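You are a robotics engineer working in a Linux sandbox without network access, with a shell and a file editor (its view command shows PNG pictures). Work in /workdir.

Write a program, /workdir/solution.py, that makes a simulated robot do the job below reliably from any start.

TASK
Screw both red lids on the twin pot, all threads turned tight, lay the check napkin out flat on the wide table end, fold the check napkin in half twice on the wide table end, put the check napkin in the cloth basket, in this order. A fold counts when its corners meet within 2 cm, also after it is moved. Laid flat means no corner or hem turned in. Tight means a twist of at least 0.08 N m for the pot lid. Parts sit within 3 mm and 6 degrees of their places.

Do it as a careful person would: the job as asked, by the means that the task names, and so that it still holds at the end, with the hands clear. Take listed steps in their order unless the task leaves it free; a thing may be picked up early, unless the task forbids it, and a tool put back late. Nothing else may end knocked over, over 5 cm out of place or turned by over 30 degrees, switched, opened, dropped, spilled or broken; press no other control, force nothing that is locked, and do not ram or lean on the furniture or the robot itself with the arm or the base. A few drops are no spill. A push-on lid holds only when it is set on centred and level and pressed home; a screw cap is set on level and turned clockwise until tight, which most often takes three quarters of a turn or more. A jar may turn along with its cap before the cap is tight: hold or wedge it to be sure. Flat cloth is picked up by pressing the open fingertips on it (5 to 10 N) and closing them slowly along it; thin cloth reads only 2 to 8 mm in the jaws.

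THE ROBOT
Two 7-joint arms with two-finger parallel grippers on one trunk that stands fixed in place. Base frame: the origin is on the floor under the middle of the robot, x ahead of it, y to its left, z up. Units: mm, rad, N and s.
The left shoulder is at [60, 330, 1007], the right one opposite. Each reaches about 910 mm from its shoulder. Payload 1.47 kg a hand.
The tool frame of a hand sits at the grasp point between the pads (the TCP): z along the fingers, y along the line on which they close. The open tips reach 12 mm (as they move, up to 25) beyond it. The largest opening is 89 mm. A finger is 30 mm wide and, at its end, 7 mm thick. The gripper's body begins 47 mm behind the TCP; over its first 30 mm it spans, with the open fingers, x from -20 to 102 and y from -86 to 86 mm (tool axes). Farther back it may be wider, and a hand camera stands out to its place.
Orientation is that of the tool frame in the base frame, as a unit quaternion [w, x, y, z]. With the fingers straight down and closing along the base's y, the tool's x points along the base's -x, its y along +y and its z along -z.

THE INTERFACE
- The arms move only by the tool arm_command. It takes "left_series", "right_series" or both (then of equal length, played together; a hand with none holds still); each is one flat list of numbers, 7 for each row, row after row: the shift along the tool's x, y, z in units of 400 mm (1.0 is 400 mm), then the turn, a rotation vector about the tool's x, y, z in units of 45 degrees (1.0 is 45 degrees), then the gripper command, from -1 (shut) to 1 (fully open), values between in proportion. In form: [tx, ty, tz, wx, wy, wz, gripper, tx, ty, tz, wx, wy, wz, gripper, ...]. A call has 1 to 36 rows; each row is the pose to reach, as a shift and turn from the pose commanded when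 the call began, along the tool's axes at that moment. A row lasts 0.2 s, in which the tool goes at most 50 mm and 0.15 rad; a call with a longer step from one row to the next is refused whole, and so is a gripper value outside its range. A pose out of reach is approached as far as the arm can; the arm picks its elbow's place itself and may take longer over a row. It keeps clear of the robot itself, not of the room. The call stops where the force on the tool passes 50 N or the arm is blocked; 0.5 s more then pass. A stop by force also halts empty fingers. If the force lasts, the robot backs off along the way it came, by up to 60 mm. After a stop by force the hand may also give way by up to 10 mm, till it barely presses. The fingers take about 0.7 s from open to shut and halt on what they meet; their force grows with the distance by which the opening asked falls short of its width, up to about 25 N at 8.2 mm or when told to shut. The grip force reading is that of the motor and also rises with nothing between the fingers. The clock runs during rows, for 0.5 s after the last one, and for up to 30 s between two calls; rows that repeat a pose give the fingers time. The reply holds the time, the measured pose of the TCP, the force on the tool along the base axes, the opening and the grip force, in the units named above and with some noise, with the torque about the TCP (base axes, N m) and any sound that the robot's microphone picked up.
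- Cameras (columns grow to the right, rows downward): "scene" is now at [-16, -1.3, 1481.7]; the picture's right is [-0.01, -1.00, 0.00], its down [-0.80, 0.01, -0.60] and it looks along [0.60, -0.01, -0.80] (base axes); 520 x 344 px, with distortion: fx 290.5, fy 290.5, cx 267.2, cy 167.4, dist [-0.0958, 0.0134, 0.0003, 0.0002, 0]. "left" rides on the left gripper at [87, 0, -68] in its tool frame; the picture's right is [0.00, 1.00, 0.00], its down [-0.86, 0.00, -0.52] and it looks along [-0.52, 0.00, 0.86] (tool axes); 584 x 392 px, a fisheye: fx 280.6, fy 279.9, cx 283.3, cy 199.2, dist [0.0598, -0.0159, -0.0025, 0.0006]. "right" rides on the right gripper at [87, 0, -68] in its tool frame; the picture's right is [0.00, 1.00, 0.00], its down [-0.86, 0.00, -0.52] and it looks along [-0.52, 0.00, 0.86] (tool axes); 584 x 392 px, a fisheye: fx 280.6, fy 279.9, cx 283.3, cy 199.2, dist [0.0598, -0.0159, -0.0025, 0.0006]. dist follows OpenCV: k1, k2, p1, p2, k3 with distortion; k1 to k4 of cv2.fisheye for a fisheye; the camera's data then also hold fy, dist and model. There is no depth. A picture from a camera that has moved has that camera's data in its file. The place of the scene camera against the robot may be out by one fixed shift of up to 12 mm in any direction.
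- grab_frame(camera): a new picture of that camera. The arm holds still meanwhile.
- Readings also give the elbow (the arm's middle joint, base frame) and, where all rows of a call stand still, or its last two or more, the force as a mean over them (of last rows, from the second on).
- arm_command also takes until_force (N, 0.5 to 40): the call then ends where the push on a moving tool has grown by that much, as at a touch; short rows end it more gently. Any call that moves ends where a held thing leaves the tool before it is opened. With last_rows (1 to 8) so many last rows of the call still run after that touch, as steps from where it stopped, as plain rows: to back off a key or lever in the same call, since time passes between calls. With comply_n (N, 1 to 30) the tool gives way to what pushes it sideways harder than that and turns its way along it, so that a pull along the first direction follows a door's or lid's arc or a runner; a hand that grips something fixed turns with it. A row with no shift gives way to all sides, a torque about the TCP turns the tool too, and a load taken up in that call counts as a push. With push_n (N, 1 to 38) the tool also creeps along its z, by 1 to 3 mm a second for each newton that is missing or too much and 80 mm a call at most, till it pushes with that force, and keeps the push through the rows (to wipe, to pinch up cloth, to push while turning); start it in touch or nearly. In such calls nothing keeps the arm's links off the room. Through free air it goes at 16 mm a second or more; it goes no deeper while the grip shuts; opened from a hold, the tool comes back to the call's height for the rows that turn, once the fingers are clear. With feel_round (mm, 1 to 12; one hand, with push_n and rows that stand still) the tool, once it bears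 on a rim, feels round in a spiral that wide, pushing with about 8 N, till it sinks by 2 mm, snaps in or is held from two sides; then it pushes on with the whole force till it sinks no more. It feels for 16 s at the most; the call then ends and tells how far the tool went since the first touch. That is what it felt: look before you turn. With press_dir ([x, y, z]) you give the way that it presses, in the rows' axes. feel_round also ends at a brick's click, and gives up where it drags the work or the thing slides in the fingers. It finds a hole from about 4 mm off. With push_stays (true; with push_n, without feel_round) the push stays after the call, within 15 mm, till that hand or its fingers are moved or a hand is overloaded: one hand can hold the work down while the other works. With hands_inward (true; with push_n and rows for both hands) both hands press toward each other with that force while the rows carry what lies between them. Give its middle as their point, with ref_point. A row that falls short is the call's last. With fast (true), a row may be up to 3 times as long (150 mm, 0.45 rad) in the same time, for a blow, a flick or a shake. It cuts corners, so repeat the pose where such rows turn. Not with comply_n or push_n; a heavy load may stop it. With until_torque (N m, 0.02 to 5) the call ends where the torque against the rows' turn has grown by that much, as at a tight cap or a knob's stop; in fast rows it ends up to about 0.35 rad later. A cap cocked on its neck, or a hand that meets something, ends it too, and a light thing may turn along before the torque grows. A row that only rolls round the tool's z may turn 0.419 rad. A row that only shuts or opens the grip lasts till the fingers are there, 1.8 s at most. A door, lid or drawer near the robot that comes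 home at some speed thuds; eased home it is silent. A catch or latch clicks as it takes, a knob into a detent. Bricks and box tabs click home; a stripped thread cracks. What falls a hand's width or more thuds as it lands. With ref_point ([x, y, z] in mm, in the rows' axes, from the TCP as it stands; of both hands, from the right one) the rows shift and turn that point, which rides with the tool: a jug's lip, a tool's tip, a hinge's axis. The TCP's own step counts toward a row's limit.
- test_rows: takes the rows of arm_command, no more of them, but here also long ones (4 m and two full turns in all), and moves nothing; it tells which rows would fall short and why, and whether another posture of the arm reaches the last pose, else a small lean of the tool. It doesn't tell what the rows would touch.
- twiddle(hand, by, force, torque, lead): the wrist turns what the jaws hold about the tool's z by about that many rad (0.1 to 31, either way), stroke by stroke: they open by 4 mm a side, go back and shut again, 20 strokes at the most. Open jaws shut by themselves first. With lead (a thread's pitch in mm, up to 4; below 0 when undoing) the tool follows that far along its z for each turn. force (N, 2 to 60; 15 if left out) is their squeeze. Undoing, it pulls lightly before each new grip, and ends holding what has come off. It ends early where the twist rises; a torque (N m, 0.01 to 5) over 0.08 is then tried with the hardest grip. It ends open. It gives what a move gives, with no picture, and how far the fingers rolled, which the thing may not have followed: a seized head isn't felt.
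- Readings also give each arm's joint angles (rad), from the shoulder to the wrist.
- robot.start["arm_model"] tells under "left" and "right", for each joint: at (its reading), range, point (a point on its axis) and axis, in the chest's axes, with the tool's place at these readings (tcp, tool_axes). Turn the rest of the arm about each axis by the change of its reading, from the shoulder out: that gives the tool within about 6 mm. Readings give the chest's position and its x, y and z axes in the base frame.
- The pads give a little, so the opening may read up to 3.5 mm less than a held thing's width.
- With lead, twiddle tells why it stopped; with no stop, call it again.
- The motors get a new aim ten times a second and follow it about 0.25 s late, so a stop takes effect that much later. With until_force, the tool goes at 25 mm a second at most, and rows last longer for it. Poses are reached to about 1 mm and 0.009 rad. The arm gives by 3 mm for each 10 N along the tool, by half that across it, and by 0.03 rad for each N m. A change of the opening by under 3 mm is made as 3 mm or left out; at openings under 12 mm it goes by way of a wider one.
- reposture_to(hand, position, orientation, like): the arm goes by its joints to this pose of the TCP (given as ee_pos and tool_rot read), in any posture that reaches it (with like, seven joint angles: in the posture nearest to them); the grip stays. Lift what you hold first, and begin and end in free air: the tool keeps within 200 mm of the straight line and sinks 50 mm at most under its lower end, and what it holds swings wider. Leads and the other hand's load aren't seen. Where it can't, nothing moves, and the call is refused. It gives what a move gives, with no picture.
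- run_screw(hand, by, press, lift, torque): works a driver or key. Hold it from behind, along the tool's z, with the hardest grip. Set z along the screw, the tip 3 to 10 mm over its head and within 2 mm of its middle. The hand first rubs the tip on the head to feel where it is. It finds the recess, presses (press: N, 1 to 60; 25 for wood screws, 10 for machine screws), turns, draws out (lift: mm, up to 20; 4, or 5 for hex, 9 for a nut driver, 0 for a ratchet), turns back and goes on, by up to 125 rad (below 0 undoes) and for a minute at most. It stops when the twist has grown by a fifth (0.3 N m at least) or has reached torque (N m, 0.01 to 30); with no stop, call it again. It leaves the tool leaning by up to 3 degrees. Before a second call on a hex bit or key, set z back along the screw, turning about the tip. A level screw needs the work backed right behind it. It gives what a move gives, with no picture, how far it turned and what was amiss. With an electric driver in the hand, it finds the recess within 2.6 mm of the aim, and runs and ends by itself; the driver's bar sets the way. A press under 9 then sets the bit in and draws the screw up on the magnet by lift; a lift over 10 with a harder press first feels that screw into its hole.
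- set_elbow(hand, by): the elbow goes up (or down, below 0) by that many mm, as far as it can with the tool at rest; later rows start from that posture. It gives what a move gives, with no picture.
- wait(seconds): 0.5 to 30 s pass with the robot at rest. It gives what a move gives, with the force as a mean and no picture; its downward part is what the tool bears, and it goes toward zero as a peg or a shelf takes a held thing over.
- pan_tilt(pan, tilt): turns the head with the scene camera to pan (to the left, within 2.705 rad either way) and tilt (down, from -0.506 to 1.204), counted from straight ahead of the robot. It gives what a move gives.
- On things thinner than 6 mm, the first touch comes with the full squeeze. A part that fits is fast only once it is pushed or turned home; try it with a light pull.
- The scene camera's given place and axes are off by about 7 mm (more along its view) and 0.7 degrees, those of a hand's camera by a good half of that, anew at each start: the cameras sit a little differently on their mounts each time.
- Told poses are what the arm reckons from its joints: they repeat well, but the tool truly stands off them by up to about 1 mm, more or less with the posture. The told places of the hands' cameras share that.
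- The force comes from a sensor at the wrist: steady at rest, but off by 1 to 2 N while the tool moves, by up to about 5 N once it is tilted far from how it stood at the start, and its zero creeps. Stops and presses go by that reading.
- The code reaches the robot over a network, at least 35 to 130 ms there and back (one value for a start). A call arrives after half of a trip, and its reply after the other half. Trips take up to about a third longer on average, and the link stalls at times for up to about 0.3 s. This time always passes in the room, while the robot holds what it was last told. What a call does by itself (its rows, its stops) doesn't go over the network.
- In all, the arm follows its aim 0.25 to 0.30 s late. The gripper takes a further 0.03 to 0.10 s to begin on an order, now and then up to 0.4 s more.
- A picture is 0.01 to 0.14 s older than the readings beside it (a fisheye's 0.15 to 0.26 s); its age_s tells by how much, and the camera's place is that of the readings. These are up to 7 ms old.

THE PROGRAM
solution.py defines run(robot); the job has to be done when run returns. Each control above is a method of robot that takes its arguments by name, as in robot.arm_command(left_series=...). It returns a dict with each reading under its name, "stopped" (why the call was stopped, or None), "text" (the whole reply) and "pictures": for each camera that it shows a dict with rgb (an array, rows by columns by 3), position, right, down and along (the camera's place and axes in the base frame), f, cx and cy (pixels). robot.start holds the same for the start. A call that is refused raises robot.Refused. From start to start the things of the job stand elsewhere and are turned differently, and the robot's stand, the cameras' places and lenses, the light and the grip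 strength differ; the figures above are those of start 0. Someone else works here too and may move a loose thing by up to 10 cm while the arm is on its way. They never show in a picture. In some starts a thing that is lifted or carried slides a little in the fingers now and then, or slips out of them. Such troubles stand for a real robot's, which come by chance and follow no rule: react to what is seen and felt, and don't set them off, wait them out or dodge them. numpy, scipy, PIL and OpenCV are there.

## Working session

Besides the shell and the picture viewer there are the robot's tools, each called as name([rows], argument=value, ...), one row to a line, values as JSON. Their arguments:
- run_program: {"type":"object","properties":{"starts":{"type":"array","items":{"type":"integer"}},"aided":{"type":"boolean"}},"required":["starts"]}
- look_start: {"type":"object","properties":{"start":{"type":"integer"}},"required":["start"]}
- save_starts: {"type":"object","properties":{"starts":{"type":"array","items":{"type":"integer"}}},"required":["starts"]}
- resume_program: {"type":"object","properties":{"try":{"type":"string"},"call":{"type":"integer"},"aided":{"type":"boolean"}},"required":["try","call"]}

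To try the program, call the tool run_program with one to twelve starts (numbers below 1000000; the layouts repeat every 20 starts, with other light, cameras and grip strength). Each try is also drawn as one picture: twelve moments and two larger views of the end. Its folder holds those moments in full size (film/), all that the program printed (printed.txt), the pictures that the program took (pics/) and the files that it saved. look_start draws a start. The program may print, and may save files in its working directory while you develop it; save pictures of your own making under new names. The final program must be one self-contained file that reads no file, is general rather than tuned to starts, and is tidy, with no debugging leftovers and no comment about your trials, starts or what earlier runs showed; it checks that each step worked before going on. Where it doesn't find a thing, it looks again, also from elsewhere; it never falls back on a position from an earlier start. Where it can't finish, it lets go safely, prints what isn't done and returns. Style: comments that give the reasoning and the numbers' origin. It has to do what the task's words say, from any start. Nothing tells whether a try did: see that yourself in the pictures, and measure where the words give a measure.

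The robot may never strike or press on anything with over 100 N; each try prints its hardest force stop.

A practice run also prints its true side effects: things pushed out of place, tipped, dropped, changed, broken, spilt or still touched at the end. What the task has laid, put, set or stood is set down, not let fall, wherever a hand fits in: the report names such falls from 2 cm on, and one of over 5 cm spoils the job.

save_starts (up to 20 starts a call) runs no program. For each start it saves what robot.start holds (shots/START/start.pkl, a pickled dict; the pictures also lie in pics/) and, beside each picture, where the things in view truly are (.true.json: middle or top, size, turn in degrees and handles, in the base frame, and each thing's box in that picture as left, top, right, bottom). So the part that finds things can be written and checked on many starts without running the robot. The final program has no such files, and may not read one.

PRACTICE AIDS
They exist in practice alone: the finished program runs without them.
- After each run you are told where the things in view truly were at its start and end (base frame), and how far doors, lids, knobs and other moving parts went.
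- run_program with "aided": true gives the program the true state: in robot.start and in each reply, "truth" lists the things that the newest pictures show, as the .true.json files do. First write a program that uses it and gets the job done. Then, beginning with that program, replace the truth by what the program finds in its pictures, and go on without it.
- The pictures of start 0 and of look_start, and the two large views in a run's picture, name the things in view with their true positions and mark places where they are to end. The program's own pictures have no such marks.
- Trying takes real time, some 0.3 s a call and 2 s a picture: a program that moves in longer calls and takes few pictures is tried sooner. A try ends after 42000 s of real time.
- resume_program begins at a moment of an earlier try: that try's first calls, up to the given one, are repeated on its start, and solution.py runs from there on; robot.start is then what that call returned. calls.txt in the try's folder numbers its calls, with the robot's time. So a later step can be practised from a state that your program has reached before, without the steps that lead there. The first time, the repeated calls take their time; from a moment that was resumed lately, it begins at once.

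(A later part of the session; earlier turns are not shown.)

```bash
cd /workdir; cat src/60_spread.py
```

```text
# ---------------------------------------------------------------- holding the napkin

AHEAD, LEFTWARD = np.array([1.0, 0.0]), np.array([0.0, 1.0])
ANY_WAY = heading(np.arange(0, 180, 15))
HELD = 0.7          # the jaws read 1.6 or more with cloth between them, and 0 without


def overview(body, layout):
    """The napkin from high over the gap, or from other sides if need be; the layout is renewed too."""
    centre = layout.spot(TABLE_DEPTH / 2)
    for hand, height, lean in (("right", 420, 20), ("left", 440, 20), ("right", 520, 28)):
        with suppress(Setback):
            view = body.look_at(hand, above(layout.spot(120), 0), height, lean=lean, alone=True)
            # A napkin that lies on the tray or in the basket may hide them; they then keep their places.
            with suppress(Setback):
                layout.survey(view, centre, (260, 560))
            return Napkin(Plan(view, layout.spot(8 + 210), (210, 520)))    # from just behind the front edge on
    raise Setback("the napkin is nowhere in view")


def close_look(body, hand, place, alone=False):
    """The napkin round that place, from straight above so that raised cloth isn't seen displaced."""
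    return Napkin(Plan(body.look_at(hand, above(place, 0), 260, lean=12, alone=alone), place, 170))


def two_views(body, near, height, lean, floor=0.0):
    """The napkin near that place, seen with the camera turned toward the robot and away from it.

    A hand camera's tilt shifts what it sees by up to 10 mm; in the mean of the two views that cancels."""
    hand = "left" if near[1] > 60 else "right"
    back = np.clip(180 - 170 * SIDE[hand], *(arm_bearing(hand, near) + np.array([15, 345])))
    views = [body.look_at(hand, above(near, 0), height, *how, alone=True) for how in ((180, lean), (back, 0))]
    return [Napkin(without_floor(Plan(view, near, (220, 330), TABLE_Z + floor + 2))) for view in views]


def mean_corners(views):
    return np.mean([napkin.corners() for napkin in views], 0)


def check_held(body, *hands):
    if any(body.opening(hand) < HELD for hand in hands):
        raise Setback("the napkin is not in the fingers")


def touch_down(body, poses):
    """Bring the fingertips down to just over the cloth; from the basket's height on, by feel."""
    def at(pose, height):
        return pose.shifted([0, 0, height - drawn_back(pose.opening)])

    body.move({hand: [leaning(hand, at(pose, 100)), at(pose, BASKET_HEIGHT + 10)] for hand, pose in poses.items()}, rows=2)
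    if body.move({hand: [at(pose, 6)] for hand, pose in poses.items()}, step=5, until_force=8):
        raise Setback("a finger landed on something")


def pinch(body, poses, force=6):
    """Press the open fingertips on the cloth and close them slowly along it."""
    touch_down(body, poses)
    level = {hand: replace(pose, tip=np.array([*pose.tip[:2], body.pose(hand).tip[2]])) for hand, pose in poses.items()}
    # Slowly is under 5 mm a row, 25 mm a second.
    openings = [PINCH] * 5 + list(np.linspace(PINCH, 0, 8))
    body.move({hand: [replace(pose, opening=opening) for opening in openings] for hand, pose in level.items()}, push_n=force)
    # Friction may hold the jaws ajar till they are off the table; each newton has bent the arm by 0.8 mm.
    body.move({hand: [body.pose(hand).shifted([0, 0, 3 + 0.8 * force])] for hand in poses}, rows=3)
    check_held(body, *poses)


def carried(body, hand, place, height, yaw=None):
    """The hand with its fingertips there, upright or leaning ahead as far as reach demands."""
    pose = replace(body.pose(hand), tip=above(place, height), lean=(0.0, 0.0))
    return leaning(hand, pose if yaw is None else replace(pose, yaw=yaw), AHEAD)


def carry_both(body, layout, span, stations, yaws=None, aside=0.0, **how):
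    """Take both hands, span apart, through stations of (distance behind the front edge, height)."""
    body.move({hand: [carried(body, hand, layout.spot(behind, aside + side * span / 2), height, (yaws or {}).get(hand))
                      for behind, height in stations] for hand, side in SIDE.items()}, **how)
    check_held(body, *SIDE)


def hand_span(body):
    return distance(body.pose("left").tip, body.pose("right").tip)


def let_go(body, *hands, away=(0.0, 0.0)):
    """Open just enough to free the pleat, and rise off it."""
    body.grip(hands, PINCH + 14)
    body.move({hand: [leaning(hand, body.pose(hand).shifted([*away, 60]))] for hand in hands}, step=25)


def part_hands(body, *hands):
    """Hands that stand close move sideways first, or their cameras would meet as they turn."""
    if hands and hand_span(body) < 260:
        body.move({hand: [leaning(hand, body.pose(hand).shifted([0, 260 / len(hands) * SIDE[hand], 50]))] for hand in hands})


def put_down(body, layout):
    """Lay what is held on the middle of the table, and clear the hands away."""
    holding = [hand for hand in SIDE if body.asked[hand] == 0 and body.opening(hand) >= HELD]
    empty = [hand for hand in SIDE if hand not in holding]
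    if empty:
        let_go(body, *empty)
        part_hands(body, *empty)
        body.park(*empty)
    if holding:
        poses = {hand: body.pose(hand) for hand in holding}
        middle = np.mean([pose.tip for pose in poses.values()], 0)
        narrow = min(1.0, (layout.gap - 160) / hand_span(body))
        # Hands that stand close keep the lean that holds their wrists apart.
        close = hand_span(body) < 130
        body.move({hand: [leaning(hand, Pose(above(layout.spot(170) + narrow * (pose.tip - middle)[:2], height),
                                             pose.yaw, np.multiply(close, pose.lean)), AHEAD)
                          for height in (max(middle[2] - TABLE_Z, 70), 20)] for hand, pose in poses.items()}, step=25)
        let_go(body, *holding)
        part_hands(body, *holding)


def recover(body, layout, setback):
    """Say what went wrong and free the hands; a stop on the way leaves them less far to go."""
    print("napkin:", setback)
    for _ in range(3):
        with suppress(Setback):
            return put_down(body, layout)


# ---------------------------------------------------------------- spreading the napkin

NEAR_HEM = 25.0     # where the spread napkin begins, behind the table's front edge
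OVERHANG = 8.0      # the hem then hangs 50 mm over the edge; at 90 its weight would draw the napkin off
# Joint angles that hold a hand level with the elbow up. Left to itself it may swing 300 mm out to the side.
LEVEL_POSTURE = (0.5, 0.1, -0.5, 2.7, 2.0, 1.6, -2.8)


def hang(body, layout, behind, height, yaws=None):
    """Hang the napkin taut between the hands; returns how far apart they then are."""
    poses = {hand: body.pose(hand) for hand in SIDE}
    # Unless told otherwise the hands turn as the line between them does, so that the cloth isn't twisted.
    turn = 90 - bearing(poses["left"].tip - poses["right"].tip)
    yaws = {hand: np.clip(pose.yaw + turn, 70, 290) for hand, pose in poses.items()} | (yaws or {})
    carry_both(body, layout, hand_span(body) - 10, [(150, max(height, 220)), (behind, height)], yaws, step=35)
    carry_both(body, layout, DIAGONAL, [(behind, height)], step=5, until_force=1.5)
    return hand_span(body)


def pinch_tip(body, layout, hand, near, choose, closings, yaw=None):
    """Pinch the tip that choose picks from a close look near that place.

    With one fingertip on more layers than the other a pinch fails; it is then tried another way."""
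    for attempt in range(3):
        napkin = close_look(body, hand, near)
        near = choose(napkin)
        pose = napkin.pinch_near(layout, hand, near, closings, yaw, margin=2 + 4 * attempt)
        with suppress(Setback):
            return pinch(body, {hand: pose})
        let_go(body, hand)
        closings = heading(pose.yaw + np.arange(-45, 46, 15))
    raise Setback("the pinch takes no cloth")


def catch_lowest(body, layout, holder):
    """Hang the napkin from one hand, over the table, and shut the other on its lowest corner."""
    free = OTHER[holder]
    place, toward = np.array([max(layout.front + 100, 620), 0.0]), heading(-65 * SIDE[free])

    def level(tip, back, aside=0):
        return Pose(tip + [*aside * across(toward) - back * toward, 0], 180 + bearing(toward), 95 * toward, OPEN)

    held, height = body.pose(holder), 700
    body.move({holder: [leaning(holder, held.shifted([0, 0, 60])),
                        leaning(holder, Pose(above(place, height), np.clip(held.yaw, 120, 240)))],
               free: body.way_to(free, parked(free))}, step=35)
    body.reposture(free, level(above(place, 225), 150, -110 * SIDE[free]), LEVEL_POSTURE)
    for attempt in range(4):
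        views = []
        for aside in (-110, 110):
            body.go(free, level(above(place, 225), 150, aside * SIDE[free]), rest=3)
            views.append(body.look(free))
        corner, miss = lowest_corner(views, place, toward)
        check_held(body, holder)
        if corner is None:
            height -= 100
        elif miss < 20 + 6 * attempt and distance(corner[:2], place) < 130:
            body.go(free, level(corner + [0, 0, 6], 110), step=35)
            body.go(free, level(corner + [0, 0, 6], -25), step=20)
            body.grip([free], 0, rows=5)
            if body.opening(free) >= HELD:
                return
            body.go(free, level(corner, 150), step=25)
        # Turned, the napkin shows its corners from another side.
        body.go(holder, leaning(holder, Pose(above(place, max(height, 500)), (180, 110, 250, 180)[attempt])))
    raise Setback("the hanging napkin's corner can't be caught")


def swap_to_flap(body, layout):
    """Lay the stretched diagonal down, and move one hand on to the corner of the upper half.

    The halves hang together. Drawn over the front edge, their corners come last and lie out flat."""
    span = min(hand_span(body) - 40, layout.gap - 45)
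    carry_both(body, layout, span, [(-15, 290), (-15, 170), (215, 60), (275, BASKET_HEIGHT + 7)], aside=10, step=25, rest=2)
    flaps = Napkin(Plan(View(body.picture("scene")), layout.spot(150), (190, 290)))
    grips = {hand: body.pose(hand).tip[:2] for hand in SIDE}
    middle = np.mean(list(grips.values()), 0)

    def flap_corner(napkin, hand):
        """On that hand's side, the point with the longest way round from grip to grip."""
        points = napkin.outline[SIDE[hand] * (napkin.outline[:, 1] - middle[1]) > 15]
        if not len(points):
            raise Setback("the halves don't lie out")
        return points[sum(np.linalg.norm(points - grip, axis=1) for grip in grips.values()).argmax()]

    corners = {hand: flap_corner(flaps, hand) for hand in SIDE}
    hems = {hand: unit(grips[OTHER[hand]] - corner) for hand, corner in corners.items()}
    hand = upper_half(flaps, np.mean(list(corners.values()), 0) + 85 * AHEAD)
    let_go(body, hand)
    pinch_tip(body, layout, hand, corners[hand], lambda napkin: flap_corner(napkin, hand),
              heading(bearing(hems[hand]) + np.array([90, 80, 100, 70, 110])), bearing(hems[hand]))
    return hand


def upper_half(flaps, overlap):
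    """Where the halves overlap, the checks run along the upper one's long hem, 30 degrees off the fold."""
    return max(SIDE, key=lambda hand: flaps.stripes(overlap, heading(-62 * SIDE[hand])))


def hangs_open(body):
    """Whether the head sees the whole napkin hang between the hands, with nothing slung over the hem."""
    axes = wall_axes(AHEAD)
    centre = axes @ (np.mean([body.pose(hand).tip for hand in SIDE], 0) - [0, 0, SHORT / 2])
    wall = Plan(View(body.picture("scene")).turned(axes), centre, (190, 260), centre[2])
    return Napkin(wall).area > 0.75 * LONG * SHORT


def take_long_hem(body, layout, tip):
    """From a pinch near that place, end with the napkin hanging open by a long hem.

    What hangs lowest is always a corner, and from a corner it is the opposite one."""
    holder = "left" if tip[1] > layout.spot(0)[1] else "right"
    body.park(OTHER[holder])
    pinch_tip(body, layout, holder, tip, lambda napkin: min(napkin.tips(), key=lambda place: distance(place, tip)), ANY_WAY)
    for _ in range(4):
        catch_lowest(body, layout, holder)
        holder = OTHER[holder]
        # A caught corner leaves the jaws on the camera's side, which so must face the other hand.
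        # Each grip lies 15 to 35 mm in from its corner.
        if hang(body, layout, 150, 400, {hand: 180 - 90 * side for hand, side in SIDE.items()}) > DIAGONAL - 60:
            holder = swap_to_flap(body, layout)
            span = hang(body, layout, 260, SHORT + 20, {OTHER[holder]: 180 + 90 * SIDE[holder]})
            if LONG - 90 < span < LONG + 10 and hangs_open(body):
                return
        body.grip([OTHER[holder]], OPEN)
    raise Setback("found no long hem")


def take_near_hem(body, layout, napkin):
    """Pinch the two near corners of a napkin that is spread already."""
    ends = dict(zip(("left", "right"), napkin.corners()))
    along = unit(ends["left"] - ends["right"])
    square = heading(bearing(across(along)) + np.array([0, -10, 10]))
    pinch(body, {hand: napkin.pinch_near(layout, hand, end, square, 180 + 90 * SIDE[hand]) for hand, end in ends.items()})
    hang(body, layout, 260, SHORT + 20)


def lay_back(body, layout):
    """Draw the hanging napkin toward the robot, till the pinched hem can hang over the front edge."""
    span = hand_span(body) - 6
    carry_both(body, layout, span, [(315, SHORT + 5)], step=35, rest=2)
    carry_both(body, layout, span, [(255, 228), (195, 195), (40, 60), (-OVERHANG, 20)], step=22)
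    let_go(body, *SIDE, away=(-10, 0))


def draw_out(body, layout, napkin):
    """Press near the far corners and slide them to their places; the near hem trails over the edge."""
    far = dict(zip(("right", "left"), napkin.corners()[2:]))
    along = unit(far["left"] - far["right"])
    half = min(distance(*far.values()) + 24, LONG + 8) / 2
    ends = {hand: pinch_pose(layout, hand, layout.spot(NEAR_HEM + SHORT - 24, side * (half - 60)), LEFTWARD, yaw=180)
            for hand, side in SIDE.items()}
    starts = {hand: replace(end, tip=np.array([*far[hand] - 60 * SIDE[hand] * along + 24 * across(along), end.tip[2]]))
              for hand, end in ends.items()}
    touch_down(body, starts)
    slide(body, {hand: (ends[hand].tip - starts[hand].tip)[:2] for hand in SIDE})


def slide(body, shifts):
    """Press the fingertips on the cloth under them and slide it over the table, which has less friction."""
    body.move({hand: [body.pose(hand), body.pose(hand).shifted([*shift, 0])] for hand, shift in shifts.items()},
              rows=5, step=8, push_n=5.5)
    body.move({hand: [leaning(hand, body.pose(hand).shifted([0, 0, 50]))] for hand in shifts}, step=25)


def is_flat(napkin):
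    """A hem turned in is a strip of 20 mm or more, and so is the gap at a corner turned in."""
    misfit = np.abs(side_lengths(napkin.corners()) - [LONG, SHORT, LONG, SHORT])
    return napkin.area > 0.96 * LONG * SHORT and misfit.max() < 15 and napkin.corner_gaps().max() < 15


def spread(body, layout):
    """Work from any heap to a napkin that lies open, and return its middle."""
    step, draws = None, 0
    for _ in range(20):
        try:
            napkin = overview(body, layout)
            corners = napkin.corners()
            if draws and corners[2:, 0].min() < layout.front + NEAR_HEM + SHORT - 14:
                draws -= 1
                draw_out(body, layout, napkin)
                continue
            if is_flat(napkin) and corners[:, 0].min() > layout.front + 10:
                return napkin.middle
            draws = 0
            if step is take_long_hem and napkin.area > 0.85 * LONG * SHORT:
                step = take_near_hem
                take_near_hem(body, layout, napkin)
            else:
                step = take_long_hem
                # Of a napkin that lies folded, the far right corner is a loose one.
                take_long_hem(body, layout, corners[2] if napkin.corner_gaps().max() < 15 else napkin.tips()[0])
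            lay_back(body, layout)
            draws = 2
        except Setback as setback:
            recover(body, layout, setback)
            draws = 0
    raise Setback("the napkin doesn't come to lie flat")


def skew(corners):
    """By how much the diagonal from the near left corner is the longer one."""
    return distance(corners[0], corners[2]) - distance(corners[1], corners[3])


def corner_press(layout, hand, corner, inward):
    """The shut hand with the lowest part of its fingertips on that corner, or as near as leaves room to slide."""
    for by, (closing, yaw) in product((7, 12, 17, 22), ((AHEAD, 180 + 90 * SIDE[hand]), (LEFTWARD, 180))):
        with suppress(Setback):
            place = corner + [7, by] * inward
            lean = pinch_pose(layout, hand, place, closing, 0, yaw).lean
            tilt = np.hypot(*lean)
            pose = pinch_pose(layout, hand, place + 12 * lean / max(tilt, 10), closing, 0, yaw)
            if (tilt == 0 or closing is LEFTWARD) and layout.has_room(pose.shifted([0, -6 * inward[1], 0])):
                return pose
    raise Setback("no room to press a corner")


def iron(body, layout, corners, tucked, ends, stretch):
    """Press two opposite corners, and slide each that far outward.

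    A tip that is tucked down props up a little tent, which is pressed inward so that the tip stays
    where it is. Any other tip is left alone: if it stands up, it would spring back or fold over."""
    paths, shifts = {}, {}
    for hand, index in ends.items():
        inward = np.sign(corners.mean(0) - corners[index])
        press = corner_press(layout, hand, corners[index] + (0 if tucked[index] else 16) * inward, inward)
        paths[hand] = [press.shifted([*by * inward, height]) for by, height in ((-3, 6), (6, 3))]
        shifts[hand] = stretch * unit(corners[index] - corners.mean(0)) - 6 * tucked[index] * inward
    touch_down(body, {hand: path[0] for hand, path in paths.items()})
    body.move({hand: path[1:] for hand, path in paths.items()}, rows=4)
    slide(body, shifts)


def smooth(body, layout, middle):
    """Make the open napkin square and its corners flat, and return the corners.

    The weave keeps some skew from hanging by a diagonal, and the tips keep their creases:
    a curled one would turn in as the hem lands in a fold."""
    diagonals = [{"left": 0, "right": 2}, {"left": 3, "right": 1}]
    for attempt in range(4):
        views = two_views(body, middle, 410, 0)
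        corners = mean_corners(views)
        # Each corner is judged in the view from across the napkin, where only a tent looks blunt:
        # 24 to 28 wide over a tip that is tucked in, 16 to 20 over one that only points down.
        widths = np.array([views[index // 2].bluntness(corner) for index, corner in enumerate(corners)])
        tucked = widths > (21 if attempt else 18)
        if abs(skew(corners)) < 5 + 2 * attempt and not tucked.any():
            return corners
        if attempt < 3:
            longer, shorter = diagonals if skew(corners) > 0 else diagonals[::-1]
            if tucked[list(longer.values())].any():
                iron(body, layout, corners, tucked, longer, 0)
            # As one diagonal grows, the other shrinks by as much; 2 mm at each end spring back.
            iron(body, layout, corners, tucked, shorter, 2 + abs(skew(corners)) / 4)
    raise Setback("a corner doesn't come to lie flat")
```

```bash
cd /workdir; cat src/50_napvision.py src/80_basket.py src/35_survey.py
```

```text
# ---------------------------------------------------------------- seeing the napkin

PINCH = 32.0    # opening before a pinch: it gathers a pleat half as high


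class Napkin:
    """The napkin's outline as one view shows it."""

    def __init__(self, plan):
        self.plan, self.mask = plan, cloth_mask(plan)
        self.area = self.plan.area(self.mask)
        if self.area < 50 * 50:
            raise Setback("the napkin is not in view")
        contour = max(cv2.findContours(self.mask.astype(np.uint8), cv2.RETR_EXTERNAL, cv2.CHAIN_APPROX_NONE)[0], key=len)
        self.outline = self.plan.xy[contour[:, 0, 1], contour[:, 0, 0]]
        self.middle = self.plan.xy[self.mask].mean(0)

    def extreme(self, direction):
        return self.outline[(self.outline @ direction).argmax()]

    def tips(self):
        """The outline's pointed places, sharpest first: a free corner has a quarter of cloth round it."""
        share = self.plan.at(self.plan.mean(self.mask | ~self.plan.seen, np.ones_like(self.mask), 7), self.outline)
        found = []
        for index in np.argsort(share):
            if (not found or share[index] < 0.42) and all(distance(self.outline[index], other) > 45 for other in found):
                found.append(self.outline[index])
        return found

    def corners(self):
        """Where the outline's four straight sides meet: near left, near right, far right, far left."""
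        box = cv2.boxPoints(cv2.minAreaRect(self.outline.astype(np.float32))).astype(float)
        box = box[np.argsort([-bearing(corner - box.mean(0)) % 360 for corner in box])][[2, 1, 0, 3]]
        ways = np.array([unit(way) for way in np.roll(box, -1, 0) - box])
        nearest = np.argmin([np.abs((self.outline - start) @ across(way)) for start, way in zip(box, ways)], 0)
        lines = []
        for index, (start, way, length) in enumerate(zip(box, ways, side_lengths(box))):
            # The corners themselves may be round or curled, so a side's ends are left out.
            side = self.outline[(nearest == index) & (np.abs((self.outline - start) @ way / length - 0.5) < 0.42)]
            if len(side) < 20:
                return box
            line = cv2.fitLine(side.astype(np.float32), cv2.DIST_HUBER, 1.0, 0.01, 0.01).ravel()
            lines.append([*across(line[:2]), across(line[:2]) @ line[2:]])
        pairs = np.stack([np.roll(lines, 1, 0), lines], 1)
        return np.linalg.solve(pairs[..., :2], pairs[..., 2:])[..., 0]

    def wave(self, place, direction):
        """The checks' swing along that direction round that place; its phase tells where white lies."""
        plan = self.plan
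        # A window of about one check's radius tells directions some 10 degrees apart.
        cloth = plan.shrunk(self.mask & plan.seen, 4)
        swing = np.exp(-((plan.xy - place) ** 2).sum(-1) / (2 * 24 ** 2)) * cloth * (plan.blueness - plan.mean(plan.blueness, cloth, 12))
        return (swing * np.exp(2j * np.pi * (plan.xy - place) @ direction / CHECK)).sum()

    def stripes(self, place, direction):
        """How strongly the checks round that place repeat along and across that direction."""
        return sum(abs(self.wave(place, way)) ** 2 for way in (direction, across(direction)))

    def to_middle(self, place, along):
        """How far along from a place within 6 mm of it the uppermost layer's middle line runs."""
        white = np.angle(self.wave(place, along)) / (2 * np.pi) * CHECK
        return min(white + np.array([MIDDLE_OFF_WHITE, -MIDDLE_OFF_WHITE]), key=abs)

    def to_edge(self, place, outward):
        """How far outward from a place near it the outline runs."""
        ahead, aside = np.array([outward, across(outward)]) @ (self.outline - place).T
        ahead = ahead[(np.abs(aside) < 12) & (np.abs(ahead) < 45)]
        if not len(ahead):
            raise Setback("the napkin's edge isn't where it was")
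        return float(np.median(ahead))

    def corner_gaps(self):
        """How far the cloth stays from each of its corners."""
        return np.linalg.norm(self.outline - self.corners()[:, None], axis=2).min(1)

    def bluntness(self, corner):
        """The outline's width 3 mm in from its end at that corner; blur makes it 10 for a sharp one."""
        outward = unit(np.sign(corner - self.middle))
        reach = self.outline @ outward
        return np.ptp(self.outline[reach > reach.max() - 3] @ across(outward))

    def pinch_near(self, layout, hand, goal, closings, yaw=None, margin=2):
        """The pinch nearest to goal, along one of these directions, with both fingertips wholly on cloth."""
        places = goal + np.moveaxis(np.mgrid[-70:71:2, -70:71:2], 0, -1).reshape(-1, 2)
        places = places[np.argsort(np.linalg.norm(places - goal, axis=1))]
        cloth, options = self.plan.shrunk(self.mask, margin), []
        for closing in closings:
            pads = np.array([side * (PINCH / 2 + depth) * closing + width * across(closing) for side in (1, -1)
                             for depth in (0, FINGER_THICKNESS) for width in np.linspace(-0.5, 0.5, 5) * FINGER_WIDTH])
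            fits = places[self.plan.at(cloth, places[:, None] + pads).min(1) > 0.5]
            for place in np.concatenate([fits[:20], fits[20::25]]):
                with suppress(Setback):
                    pose = pinch_pose(layout, hand, place, closing, yaw=yaw)
                    # A leaning finger holds with its corner only: 3 degrees count as a millimetre.
                    options.append((distance(place, goal) + np.hypot(*pose.lean) / 3, pose))
                    break
        if not options:
            raise Setback("no place to pinch the napkin")
        return min(options, key=lambda option: option[0])[1]


def side_lengths(corners):
    """Of the near, right, far and left side."""
    return np.linalg.norm(corners - np.roll(corners, -1, 0), axis=1)


def lowest_corner(views, place, toward):
    """Where the sight lines to the lowest yellow of the napkin that hangs over that place meet.

    Also returns by how much they miss each other: two low corners may each be lowest in one view."""
    axes = wall_axes(toward)
    # From 215 mm up, the sight lines pass over the basket and all else that is tan.
    centre, sights = axes @ above(place, 335), []
    for view in views:
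        plan = Plan(view.turned(axes), centre, (120, 200), centre[2])
        yellow = plan.opened(pale(plan) & (plan.blueness < -0.35) & (plan.redness > -0.05), 4)
        points = plan.xy[yellow & best_patch(plan.closed(yellow, 22), yellow)]
        if len(points) < 200:
            return None, np.inf
        lowest = points[points[:, 0] < points[:, 0].min() + 5].mean(0)
        sights.append(unit(np.array([*lowest, centre[2]]) @ axes - view.place))
    apart = views[1].place - views[0].place
    lengths = np.linalg.lstsq(np.transpose([sights[0], -sights[1]]), apart, rcond=None)[0]
    ends = [view.place + length * sight for view, length, sight in zip(views, lengths, sights)]
    return np.mean(ends, 0), distance(*ends)


def pinch_pose(layout, hand, place, closing, opening=PINCH, yaw=None):
    """The hand on the table at that place, turned near that yaw or else with its camera to the left.

    Both fingertips must touch, so the hand may lean only about the line on which they close."""
    turn = arm_bearing(hand, place)
    outward = across(closing) * np.sign(across(closing) @ heading(turn))
    first = jaw_yaw(closing, 225 + turn if yaw is None else yaw)
    for yaw in (first, first - 180, first + 180):
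        for lean in range(0, 46, 2):
            pose = Pose(above(place, FINGER_WIDTH / 2 * np.sin(np.radians(lean))), yaw, lean * outward, opening)
            if within_reach(hand, pose):
                if 10 < yaw - turn < 350 and layout.has_room(pose):
                    return pose
                break
    raise Setback("no room or reach for a pinch")


# ---------------------------------------------------------------- the basket

BASKET_WALL = 7.0    # from the outside of the basket's rim to the inside of its flared wall, half way up
NOSE = 24.0          # opening for the bite on a folded napkin's crest


def find_basket(body, layout):
    """The basket's middle and its long axis, pointing left, from its rim seen from above."""
    guess = layout.basket.mean(0)
    view = body.look_at("left", above(guess, BASKET_HEIGHT), 330, lean=15)
    plan = without_floor(Plan(view, guess, (190, 280), TABLE_Z + BASKET_HEIGHT))
    tan = best_patch(plan.opened(ndimage.binary_fill_holes(basket_cells(plan)), 40))
    if plan.area(tan) < 0.8 * BASKET_SIZE.prod():
        raise Setback("the basket is not in full view")
    box = cv2.boxPoints(cv2.minAreaRect(plan.xy[tan].astype(np.float32))).astype(float)
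    axis = unit(max(box[1] - box[0], box[2] - box[1], key=np.linalg.norm))
    return box.mean(0), axis * np.sign(axis[1])


def shove(body, hand, wall, by, height):
    """Push the wall at that place by so much along y, with two fingers side by side so that it turns square."""
    onward = np.sign(by) * LEFTWARD
    touching = wall - FINGER_WIDTH / 2 * onward
    touch_down(body, {hand: leaning(hand, Pose(above(touching - 25 * onward, height - 6), 270, opening=50))})
    pose = body.pose(hand)
    body.go(hand, replace(pose, tip=np.array([*touching + by * LEFTWARD, pose.tip[2]])), step=6)
    body.go(hand, *(leaning(hand, body.pose(hand).shifted([*-10 * onward, rise])) for rise in (0, 90)), step=25)


def make_room(body, layout):
    """Move the basket and the tray apart if the gap is too narrow for the napkin and the fingers at its hems.

    Each may end 50 mm out of place, and the pot may have crept 11 on its tray already."""
    lacking = LONG + 70 - layout.gap
    if lacking > 8:
        middle, _ = find_basket(body, layout)
        shove(body, "left", middle + (BASKET_SIZE[0] / 2 - BASKET_WALL) * LEFTWARD, min(lacking, 38), 16)
        body.park("left")
    if lacking > 38 + 8:
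        edge = np.array([(layout.tray[:, 0].min() + layout.tray[:, 0].max()) / 2, layout.tray[:, 1].max()])
        shove(body, "right", edge, -min(lacking - 38, 28), 4)


def take_crest(body, layout, corners):
    """Pinch the very nose of the second crest; a wider bite would draw the top layer along.

    The hand gives way to the hind finger as it closes. A bite that misses shifts nothing."""
    near_left, near_right, far_right, far_left = corners
    onward = unit(near_left + far_left - near_right - far_right)
    for past in (1, -3, -7):    # where the leading pad comes down, counted from the outline
        grip = pinch_pose(layout, "left", (near_left + far_left) / 2 + (past - NOSE / 2) * onward, onward, NOSE, yaw=180)
        touch_down(body, {"left": grip.shifted([0, 0, 4])})
        pose = body.pose("left")
        with suppress(Setback):
            body.go("left", pose, replace(pose.shifted([*-NOSE / 4 * onward, 0]), opening=0), rows=6, push_n=2)
            body.go("left", body.pose("left").shifted([*12 * onward, 14]), rows=3)
            check_held(body, "left")
            return body.pose("left")
        body.grip(["left"], NOSE)
    raise Setback("the folded napkin's crest can't be taken")


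def put_in_basket(body, layout, corners):
    """Draw the folded napkin by its crest over the rim into the basket, and return the basket's middle.

    Kept low, the layers lie on each other all the way; hanging free, they would slip apart."""
    middle, axis = find_basket(body, layout)
    grip = take_crest(body, layout, corners)
    # The path runs a little near the robot, which keeps the four loose corners off the far wall.
    wall = middle - (BASKET_SIZE[0] / 2 - 4) * axis + 8 * across(axis) - grip.tip[:2]
    carry(body, {"left": Pose(grip.tip, jaw_yaw(axis, 180))},
          [(wall + travel * axis, height, 0) for travel, height in ((-30, 50), (90, 50), (185, 30), (219, 12))],
          step=16, rest=2)
    body.grip(["left"], 20)
    body.go("left", leaning("left", body.pose("left").shifted([0, 0, 70]), AHEAD), step=15)
    return middle


# ---------------------------------------------------------------- seeing the table

def pale(plan):
    """Cells of the napkin's or the basket's colours: neither red, green, blue nor black."""
    return plan.seen & (np.abs(plan.redness - 0.07) < 0.3) & (plan.blueness < 0.12) & (plan.rgb[..., 1] > 28)


def table_top(plan):
    """The cells that show the table's red wood, and the x of its front edge."""
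    wood = plan.opened(plan.seen & (plan.redness > 0.6), 12)
    if plan.area(wood) < 150 * 150:
        raise Setback("the table is not in view")
    # The lower quarter of the columns' first wood: fingers, cloth or basket hide the edge in some of them.
    return wood, float(np.percentile(plan.xy[wood.argmax(0), 0, 0][wood.any(0)], 25))


def without_floor(plan):
    """The plan from the table's front edge on: the floor is as pale as the napkin's white."""
    plan.seen &= plan.xy[..., 0] > table_top(plan)[1] + 2
    return plan


def cloth_mask(plan):
    """The cells that show the napkin; none if it isn't in view."""
    light = pale(plan)
    inner = plan.shrunk(light, 3)
    # The checks swing the blueness by 0.05 to 0.2 (root mean square), the basket's weave by under 0.02.
    swing = plan.mean(plan.blueness, inner, 2) - plan.mean(plan.blueness, inner, 10)
    yellow = inner & (plan.blueness < -0.45) & (swing < -0.04) & (plan.mean(swing ** 2, inner, 10) > 0.06 ** 2)
    if plan.area(yellow) < 300:
        return np.zeros_like(light)
    # The napkin's white and yellow share one tint, and the basket's is 0.09 redder. The blurred
    # border with the table is redder too, so it is taken back in afterward.
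    tint = plan.redness + 0.16 * plan.blueness
    own = light & (plan.mean(tint, light, 1.5) < np.median(tint[yellow]) + 0.045)
    # No part of the napkin is farther than a check and a half from yellow, unlike floor and robot.
    own = plan.opened(own & plan.grown(yellow, 22), 5)
    return ndimage.binary_fill_holes(best_patch(plan.closed(light & plan.grown(own, 3), 4), yellow))


def footprint(plan, mask, height):
    """The outline on the table of an upright thing that high, from its silhouette in a plan."""
    low = cv2.convexHull(plan.xy[mask].astype(np.float32))[:, 0]
    high = plan.view.onto(np.column_stack([low, np.full(len(low), plan.z)]), plan.z + height)
    _, shared = cv2.intersectConvexConvex(low, high.astype(np.float32))
    return (low if shared is None else shared[:, 0]).astype(float)


def basket_cells(plan):
    return pale(plan) & (plan.blueness < -0.22) & ~plan.grown(cloth_mask(plan), 6)


def tray_cells(plan, within):
    green = plan.opened(within & plan.seen & (plan.redness < -0.3) & (plan.blueness < -0.1), 4)
    return green & best_patch(plan.closed(green, 90))    # the pot, 72 wide, splits the tray in two


def depth_in(outline, place):
    """How far inside an outline a place lies; negative outside."""
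    return cv2.pointPolygonTest(np.float32(outline), tuple(map(float, place)), True)


class Layout:
    """What stands where on the table: the tray toward the right hand, the basket toward the left."""

    def __init__(self):
        self.front = None                  # x of the table's front edge
        self.tray = self.basket = None     # footprints
        self.pot = []                      # the middles of its necks

    def survey(self, view, centre, half):
        plan = Plan(view, centre, half, TABLE_Z, 2.0)
        wood, front = table_top(plan)
        top = plan.inside(plan.xy[wood]) & (np.abs(plan.xy[..., 0] - front - TABLE_DEPTH / 2) < TABLE_DEPTH / 2 + 15)
        green = tray_cells(plan, top)
        tan = best_patch(plan.opened(top & basket_cells(plan), 24))
        if plan.area(green) < 70 * 70 or plan.area(tan) < 100 * 100:
            raise Setback("the tray or the basket is not in view")
        self.front = front
        self.tray, self.basket = footprint(plan, green, TRAY_HEIGHT), footprint(plan, tan, BASKET_HEIGHT)

    @property
    def gap(self):
        return self.basket[:, 1].min() - self.tray[:, 1].max()

    def spot(self, behind, aside=0.0):
        """The place that far behind the front edge and to the left of the gap's middle."""
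        return np.array([self.front + behind, self.tray[:, 1].max() + self.gap / 2 + aside])

    def has_room(self, pose):
        """Whether a hand can come down there: on the table, off the walls of tray and basket, off the pot."""
        def shadow(xs, splay, heights):
            points = [(x, side * (pose.opening / 2 + splay), -z) for x in xs for side in (1, -1) for z in heights]
            return cv2.convexHull(np.float32(pose.tip + pose.rotation.apply(points))[:, :2].copy())[:, 0]

        def off_walls(outline, splay, height):
            fingers = shadow((-20, 20), splay, (0, height))
            return (not cv2.intersectConvexConvex(fingers, np.float32(outline))[0]
                    or all(depth_in(outline, point) > 8 for point in fingers))

        # The fingers' backs splay out as they rise. The knuckles and the camera begin 72 mm up,
        # a little lower than the pot's lids.
        return (shadow((-15, 15), 9, [0])[:, 0].min() > self.front - 4
                and off_walls(self.tray, 15, TRAY_HEIGHT) and off_walls(self.basket, 33, BASKET_HEIGHT)
                and all(depth_in(shadow((-22, 104), 44, [72]), neck) < -LID_RADIUS - 5 for neck in self.pot))
```

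```bash
cd /workdir; cat dev/hook.py dev/q17.py dev/full.py dev/f2.py dev/top.sh dev/step.sh dev/rb.sh dev/build.sh; ls runs | tail -30
```

```text
# ======== DEV HOOK (not part of the final program)
import pickle, time as _time
np.set_printoptions(suppress=True, linewidth=220, precision=1)
_LOG=[]; _N=[0]; _T0=_time.time()
def log(*a):
    if not _LOG: _LOG.append(open('log.txt','w'))
    _print(*a,file=_LOG[0],flush=True)
_print=print
def print(*a): _print(*a); log('PRINT',*a)
def truth(b,name): return [t for t in b.readings.get('truth') or [] if t['name']==name]
def tline(b):
    if not b.readings.get('truth'): return ''
    if getattr(b,'stage','lids')=='lids':
        return ' | '+' '.join(f"{t['name'][-3:]}{[int(v) for v in t['centre']]}{t['yaw']:.0f}/{t['tilt']}".replace(' ','') for t in b.readings['truth'] if 'pot' in t['name'] and 'tray' not in t['name'])
    t=truth(b,'check napkin')
    return f" | {np.array(t[0]['own_corners']).astype(int).tolist()} top{t[0]['top_z']:.0f} o{t[0]['lies_open']}".replace(', ',',') if t else ''
_send=Body.send
def send(b,series,options):
    r=_send(b,series,options); _N[0]+=1; s=f"#{_N[0]} t={b.readings['clock']:.1f} "
    for h in series:
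        p=b.pose(h); g=series[h][-1]
        s+=f"{h[0].upper()}{np.round(p.tip-[0,0,720],1).tolist() if p.tip[2]<735 else np.round(p.tip-[0,0,720]).astype(int).tolist()} y{p.yaw:.0f} l{np.round(p.lean).astype(int).tolist()} e{distance(p.tip,g.tip):.1f} op{b.opening(h)} F{b.force(h).tolist()} tz{b.twist(h)} j={np.round(b.readings[h+'_joint angles'],1).tolist()} ".replace(', ',',')
    snd=[l for l in b.readings['text'].split('\n') if 'sound' in l or 'heard' in l or 'short' in l]
    log(s,options or '',('ASKED' if 'asked' in r else r[:200]) if r else '',snd or '',tline(b).strip()); return r
Body.send=send
_pic=Body.picture
def picture(b,camera):
    r=b.robot.grab_frame(camera=camera); _N[0]+=1
    if 'truth' in r: b.readings['truth']=r['truth']
    p=r['pictures'][camera]
    pickle.dump({'pic':p,'readings':{k:v for k,v in b.readings.items() if k not in('pictures','arm_model')},'mount':b.mount,'camera':camera},open(f'v{_N[0]:03d}_{camera}.pkl','wb'))
    log(f'#{_N[0]} pic',camera); return p
Body.picture=picture
_init=Body.__init__
def init(b,robot):
    _init(b,robot)
    if not hasattr(robot,'_w'):
        robot._w=1; f=robot.reposture_to
        def g(**k):
            _N[0]+=1; h=k['hand']
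            try: r=f(**k)
            except robot.Refused as e: log(f'#{_N[0]} reposture REFUSED',e); raise
            log(f'#{_N[0]} t={r["clock"]:.1f} reposture',h,b.readings[h+'_joint angles'],r[h+'_joint angles'],r['stopped'] or ''); return r
        robot.reposture_to=g
    for h in SIDE:
        if b.readings[h+'_finger_force']>8: b.asked[h]=0 if b.opening(h)<20 else 45
Body.__init__=init

def start(robot):
    b=Body(robot); b.stage='nap'; L=Layout()
    if robot.start['clock']<0.1:
        b.park('left','right'); robot.pan_tilt(pan=0,tilt=0.92); _N[0]+=1
        L.survey(View(b.picture('scene')),(620,0),(380,850))
        for p in truth(b,'twin pot'): L.pot=[np.array(p['centre'][:2])+s*41*heading(p['yaw']) for s in (1,-1)]
    else:
        key=robot.start['clock']; STATE=min(STATES,key=lambda s:distance(s['key'],key)); b.n=STATE['n']; log('STATE',b.n)
        L.front,L.tray,L.basket,*pot=map(np.array,STATE['L']); L.pot=list(pot[0]) if pot else []
        b.mount={h:np.array(m) for h,m in STATE['mount'].items()}; b.mount_fit={h:1 for h in SIDE}
    return b,L
def keep(b,L): pickle.dump({'L':(L.front,L.tray.round(1).tolist(),L.basket.round(1).tolist(),np.round(L.pot,1).tolist()),'mount':{h:m.tolist() for h,m in b.mount.items()}},open('state.pkl','wb'))
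def report(n):
    c=n.corners(); log('SEEN',c.round().astype(int).tolist(),'sides',side_lengths(c).round().astype(int).tolist(),'gaps',n.corner_gaps().round().astype(int).tolist(),'area',round(n.area/LONG/SHORT,3),'skew',round(skew(c)))
_ov=overview
def overview(b,L):
    n=_ov(b,L); keep(b,L); log('gap',round(L.gap),L.spot(0).round()); report(n); return n
def _named(f):
    def g(*a,**k):
        log('>>',f.__name__); return f(*a,**k)
    return g
for _k in 'swap_to_flap catch_lowest take_long_hem take_near_hem lay_back draw_out put_down fold_lengthwise fold_crosswise put_in_basket make_room iron smooth take_crest'.split(): globals()[_k]=_named(globals()[_k])
def spreadof(b):
    t=truth(b,'check napkin')
    if t:
        c=np.array(t[0]['own_corners']); return np.linalg.norm(c[:,None]-c,axis=2).round(1)[np.triu_indices(4,1)].tolist()
_le=lid_edge
def lid_edge(v,p):
    r=_le(v,p); log('edge',round(r,1)); return r
_hi=home_in
def home_in(*a):
    r=_hi(*a); log('home',np.round(r,1)); return r
_hang=hang
def hang(b,*a):
    r=_hang(b,*a); t=truth(b,'check napkin'); s=''
    if t:
        c=np.array(t[0]['own_corners'])
        for h in SIDE:
            d=np.linalg.norm(c-b.pose(h).tip,axis=1); s+=f' {h[0]}:c{d.argmin()}@{d.min():.0f}'
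    log('HANG',round(r),s); return r
_pn=Napkin.pinch_near
def _pn2(n,L,hand,goal,*a,**k):
    r=_pn(n,L,hand,goal,*a,**k); log('GOAL',hand,np.round(goal).astype(int).tolist(),'->',np.round(r.tip[:2]).astype(int).tolist(),round(r.yaw)); return r
Napkin.pinch_near=_pn2
_lc=lowest_corner
def lowest_corner(*a):
    r=_lc(*a); log('LOWEST',None if r[0] is None else np.round(r[0]).astype(int).tolist(),np.round(r[1])); return r
_uh=upper_half
def upper_half(f,o):
    r=_uh(f,o); log('UPPER',r,round(np.log(f.stripes(o,heading(-62))/f.stripes(o,heading(62))),1)); return r
_ho=hangs_open
def hangs_open(b):
    r=_ho(b); log('OPEN',r); return r
def cs(b): return np.array(truth(b,'check napkin')[0]['own_corners']) if truth(b,'check napkin') else None
_ms=measure; _L=[]
def measure(b,near,*a):
    r=_ms(b,near,*a)
    t=truth(b,'check napkin')
    log('MEAS',r.round().astype(int).tolist(),side_lengths(r).astype(float).round(1).tolist(),'strip',round(strip_error(r),1),'packet',round(packet_error(r),1))
    if t: log('TRUE',np.array(t[0]['own_corners']).astype(int).tolist(),spreadof(b),'top',t[0]['top_z'],t[0]['lies_open'])
    return r
_dn=do_napkin
def do_napkin(b,L):
    b.stage='nap'; log('NAPKIN t',b.readings['clock'],round(_time.time()-_T0)); return _dn(b,L)
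_tv=two_views
def two_views(b,near,height,*a):
    r=_tv(b,near,height,*a)
    if height==410:
        c=mean_corners(r); own=cs(b); s=''
        if own is not None:
            o=np.array([own[np.linalg.norm(own[:,:2]-p,axis=1).argmin()] for p in c]); off=np.median(o[:,:2]-c,0)
            s=' '.join(f"c{np.linalg.norm(own[:,:2]-c[k],axis=1).argmin()}:in{(o[k,:2]-off-c[k])@unit(np.sign(c.mean(0)-c[k])):.0f}z{o[k,2]-720:.0f}" for k in range(4))+f' off{off.round()} tskew {skew(o[:,:2]):.0f}'
        log('FLAT blunt',[int(r[k//2].bluntness(c[k])) for k in range(4)],'skew',round(skew(c)),side_lengths(c).round().astype(int).tolist(),s)
    return r
_pc=plan_crosswise
def plan_crosswise(*a):
    g,s=_pc(*a); log('PLAN',{h:np.round(p.lean).tolist() for h,p in g.items()},round(s)); return g,s
_tm=Napkin.to_middle
def _tm2(n,p,a):
    r=_tm(n,p,a); log('MIDDLE',np.round(p).tolist(),round(r,1)); return r
Napkin.to_middle=_tm2
VARIANTS={'V1':(24,20,11,11,16),'V2':(12,20,15,8,16)}
def run(robot):
    global FAR_IN, NEAR_IN, FAR_LEAN, NEAR_MORE, FORCE
    b,L=start(robot)
    try:
        overview(b,L); make_room(b,L); names=list(VARIANTS); k=int(robot.start['left_ee_pos'][0]*10)
        for r in range(2):
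            try:
                fold_lengthwise(b,L,smooth(b,L,spread(b,L)))
                c=measure(b,L.spot(NEAR_HEM+SHORT/4)); require('fold 1',strip_error(c),15)
                name=names[(k+r)%len(names)]; FAR_IN, NEAR_IN, FAR_LEAN, NEAR_MORE, FORCE=VARIANTS[name]; log('VAR',name)
                fold_crosswise(b,L,c); measure(b,L.spot(NEAR_HEM+SHORT/4,70))
            except Setback as e: recover(b,L,e)
    except Setback as e: print(e)
ROUNDS=2; STRIP_LIMIT,PACKET_LIMIT=18,24
_run=run
def run(robot):
    f=robot.pan_tilt
    def g(**k): _N[0]+=1; return f(**k)
    robot.pan_tilt=g
    _run(robot); print('real',round(_time.time()-_T0))
import sys,re,glob,numpy as np
for f in sorted(glob.glob(f'/workdir/runs/{sys.argv[1]}*/log.txt')):
    L=open(f).read().split('\n')
    for i,l in enumerate(L):
        if l.startswith('>> fold_crosswise'):
            M=[x for x in L[i:i+26] if x.startswith('#') and ' t=' in x]
            k=[j for j,x in enumerate(M) if 'push_n' in x]
            if not k: print(f.split('/')[-2],'no pinch'); continue
            k=k[0]
            def C(x): return np.array(eval(re.search(r'\| (\[\[.*\]\])',x)[1]))
            def P(x): return {h:np.array(eval(p)) for h,p in re.findall(r'([LR])(\[[-\d.,]*\]) y',x)}
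            c0=C(M[k-1]); p0=P(M[k-1]); p1=P(M[k]); far=max(p0,key=lambda h:p0[h][0]); near='L' if far=='R' else 'R'
            ops=lambda x:'/'.join(re.findall(r' op([\d.]+)',x))
            lo,up=(c0[:2],c0[2:]) if c0[1,2]<=c0[2,2] or 1 else (c0[2:],c0[:2])
            nxt=[x for x in L[i:i+40] if x.startswith('TRUE') or x.startswith('PRINT')][0]
            err=max(eval(re.search(r'\]\] (\[.*?\])',nxt)[1])) if nxt.startswith('TRUE') else nxt[6:40]
            h=C(M[k+2]); g=C(M[k])-c0
            print(f.split('/')[-2][-3:],L[i-1][4:] if L[i-1].startswith('VAR') else '',far,'in(01,23)',(np.array([c0[:2,0].mean(),c0[2:,0].mean()])-p0[far][0]).round(1),'mid',(np.array([c0[:2,1].mean(),c0[2:,1].mean()])-p0[far][1]).round(1),'slide',(p1[far]-p0[far])[:2].round(1),'gath',g[:,1].tolist(),'op',ops(M[k]),ops(M[k+1]),ops(M[k+2]),'hangdx',int(h[2:,0].mean()-h[:2,0].mean()),'dz',int(h[2:,2].mean()-h[:2,2].mean()),'err',err,[x.split()[-1] for x in L[i:i+40] if x.startswith('MEAS')][:1])
#!/bin/bash
# top.sh RUN: step outline
awk '/^#/{n=$1} /^>>/{printf "%s%s ",$2,n} /^HANG/{printf "[%s %s %s] ",$2,$3,$4} /^FLAT|^PLAN/{s=$0; gsub(/, /,",",s); printf "\n  %s ",s} /^OPEN/{printf "%s ",$2} /^PRINT/{printf "\n   !! %s %s\n",n,substr($0,7,90)} /^SEEN/{match($0,/sides.*/); s=substr($0,RSTART+6); gsub(/, /,",",s); printf "\n  {%s} ",s} /^MEAS/{match($0,/\]\] .*/); s=substr($0,RSTART+3); gsub(/, /,",",s); printf "\n  M %s ",s} /^TRUE/{s=substr($0,6); gsub(/, /,",",s); sub(/ \[[0-9.,]*\] top/," top",s); printf "T %s ",s}' /workdir/runs/$1/log.txt | sed -E 's/(\.[0-9])[0-9]{6,}/\1/g; s/ strip [0-9]{3}\.[0-9]//; s/ packet [0-9]{3}\.[0-9]//; s/take_long_hem/LONG/g; s/catch_lowest/catch/g; s/swap_to_flap/swap/g; s/take_near_hem/NEAR/g; s/lay_back#[0-9]*//g'; echo
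#!/bin/bash
# step.sh RUN STEP NTH LINES : log lines of the NTH occurrence of a step (joints and forces dropped unless J=1)
awk -v s="$2" -v k="${3:-1}" '$1==">>"&&$2==s{n++} n>=k&&/^#/{print}' /workdir/runs/$1/log.txt | grep -v " pic \|reposture" | head -${4:-8} | sed 's/ tz[-0-9.]*//g; s/ t=[0-9.]*//; s/{[^}]*}//; s/ top[0-9]*//; s/ l\[0,0\]//g; s/ e[0-5]\.[0-9]//g' | { [ -n "$F" ] && cat || sed 's/ F\[[^]]*\]//g'; } | { [ -n "$J" ] && cat || sed 's/ j=\[[^]]*\]//g'; } | sed 's/  */ /g' | awk '{ i=index($0,"|"); if(i){ t=substr($0,i); if(t==last) $0=substr($0,1,i-1); last=t }; print }' | cut -c1-260
#!/bin/bash
# rb.sh 'RUN:CALL RUN:CALL' dev/x.py : build for resumes of those runs (state picked by the clock)
cd /workdir; python3 - "$1" > /tmp/state.py <<'P'
import pickle,glob,sys,numpy as np
S=[]
for a in sys.argv[1].split():
    r,c=a.split(':'); r='runs/'+r; s=pickle.load(open(r+'/state.pkl','rb'))
    t=[float(l.split()[1]) for l in open(r+'/calls.txt') if l.split()[0]==c][0]
    S.append({'n':int(r.split('start')[1]),'key':t,'L':(float(s['L'][0]),*[np.round(x,1).tolist() for x in s['L'][1:]]),'mount':{h:np.array(m).tolist() for h,m in s['mount'].items()}})
print('STATES='+repr(S))
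print([(s['n'],s['key']) for s in S],file=sys.stderr)
P
shift; dev/build.sh dev/hook.py /tmp/state.py "$@"
#!/bin/bash
cd /workdir; cat src/*.py "$@" > solution.py; python3 -m py_compile solution.py && rm -rf __pycache__
090_start92
090_start93
090_start96
090_start99
091_start89
092_start89
093_start100
093_start102
093_start103
093_start104
093_start105
093_start107
093_start108
093_start109
093_start110
093_start111
093_start113
093_start114
094_start120
094_start121
094_start122
094_start123
094_start126
094_start127
094_start129
094_start132
094_start135
094_start136
094_start137
094_start139
```

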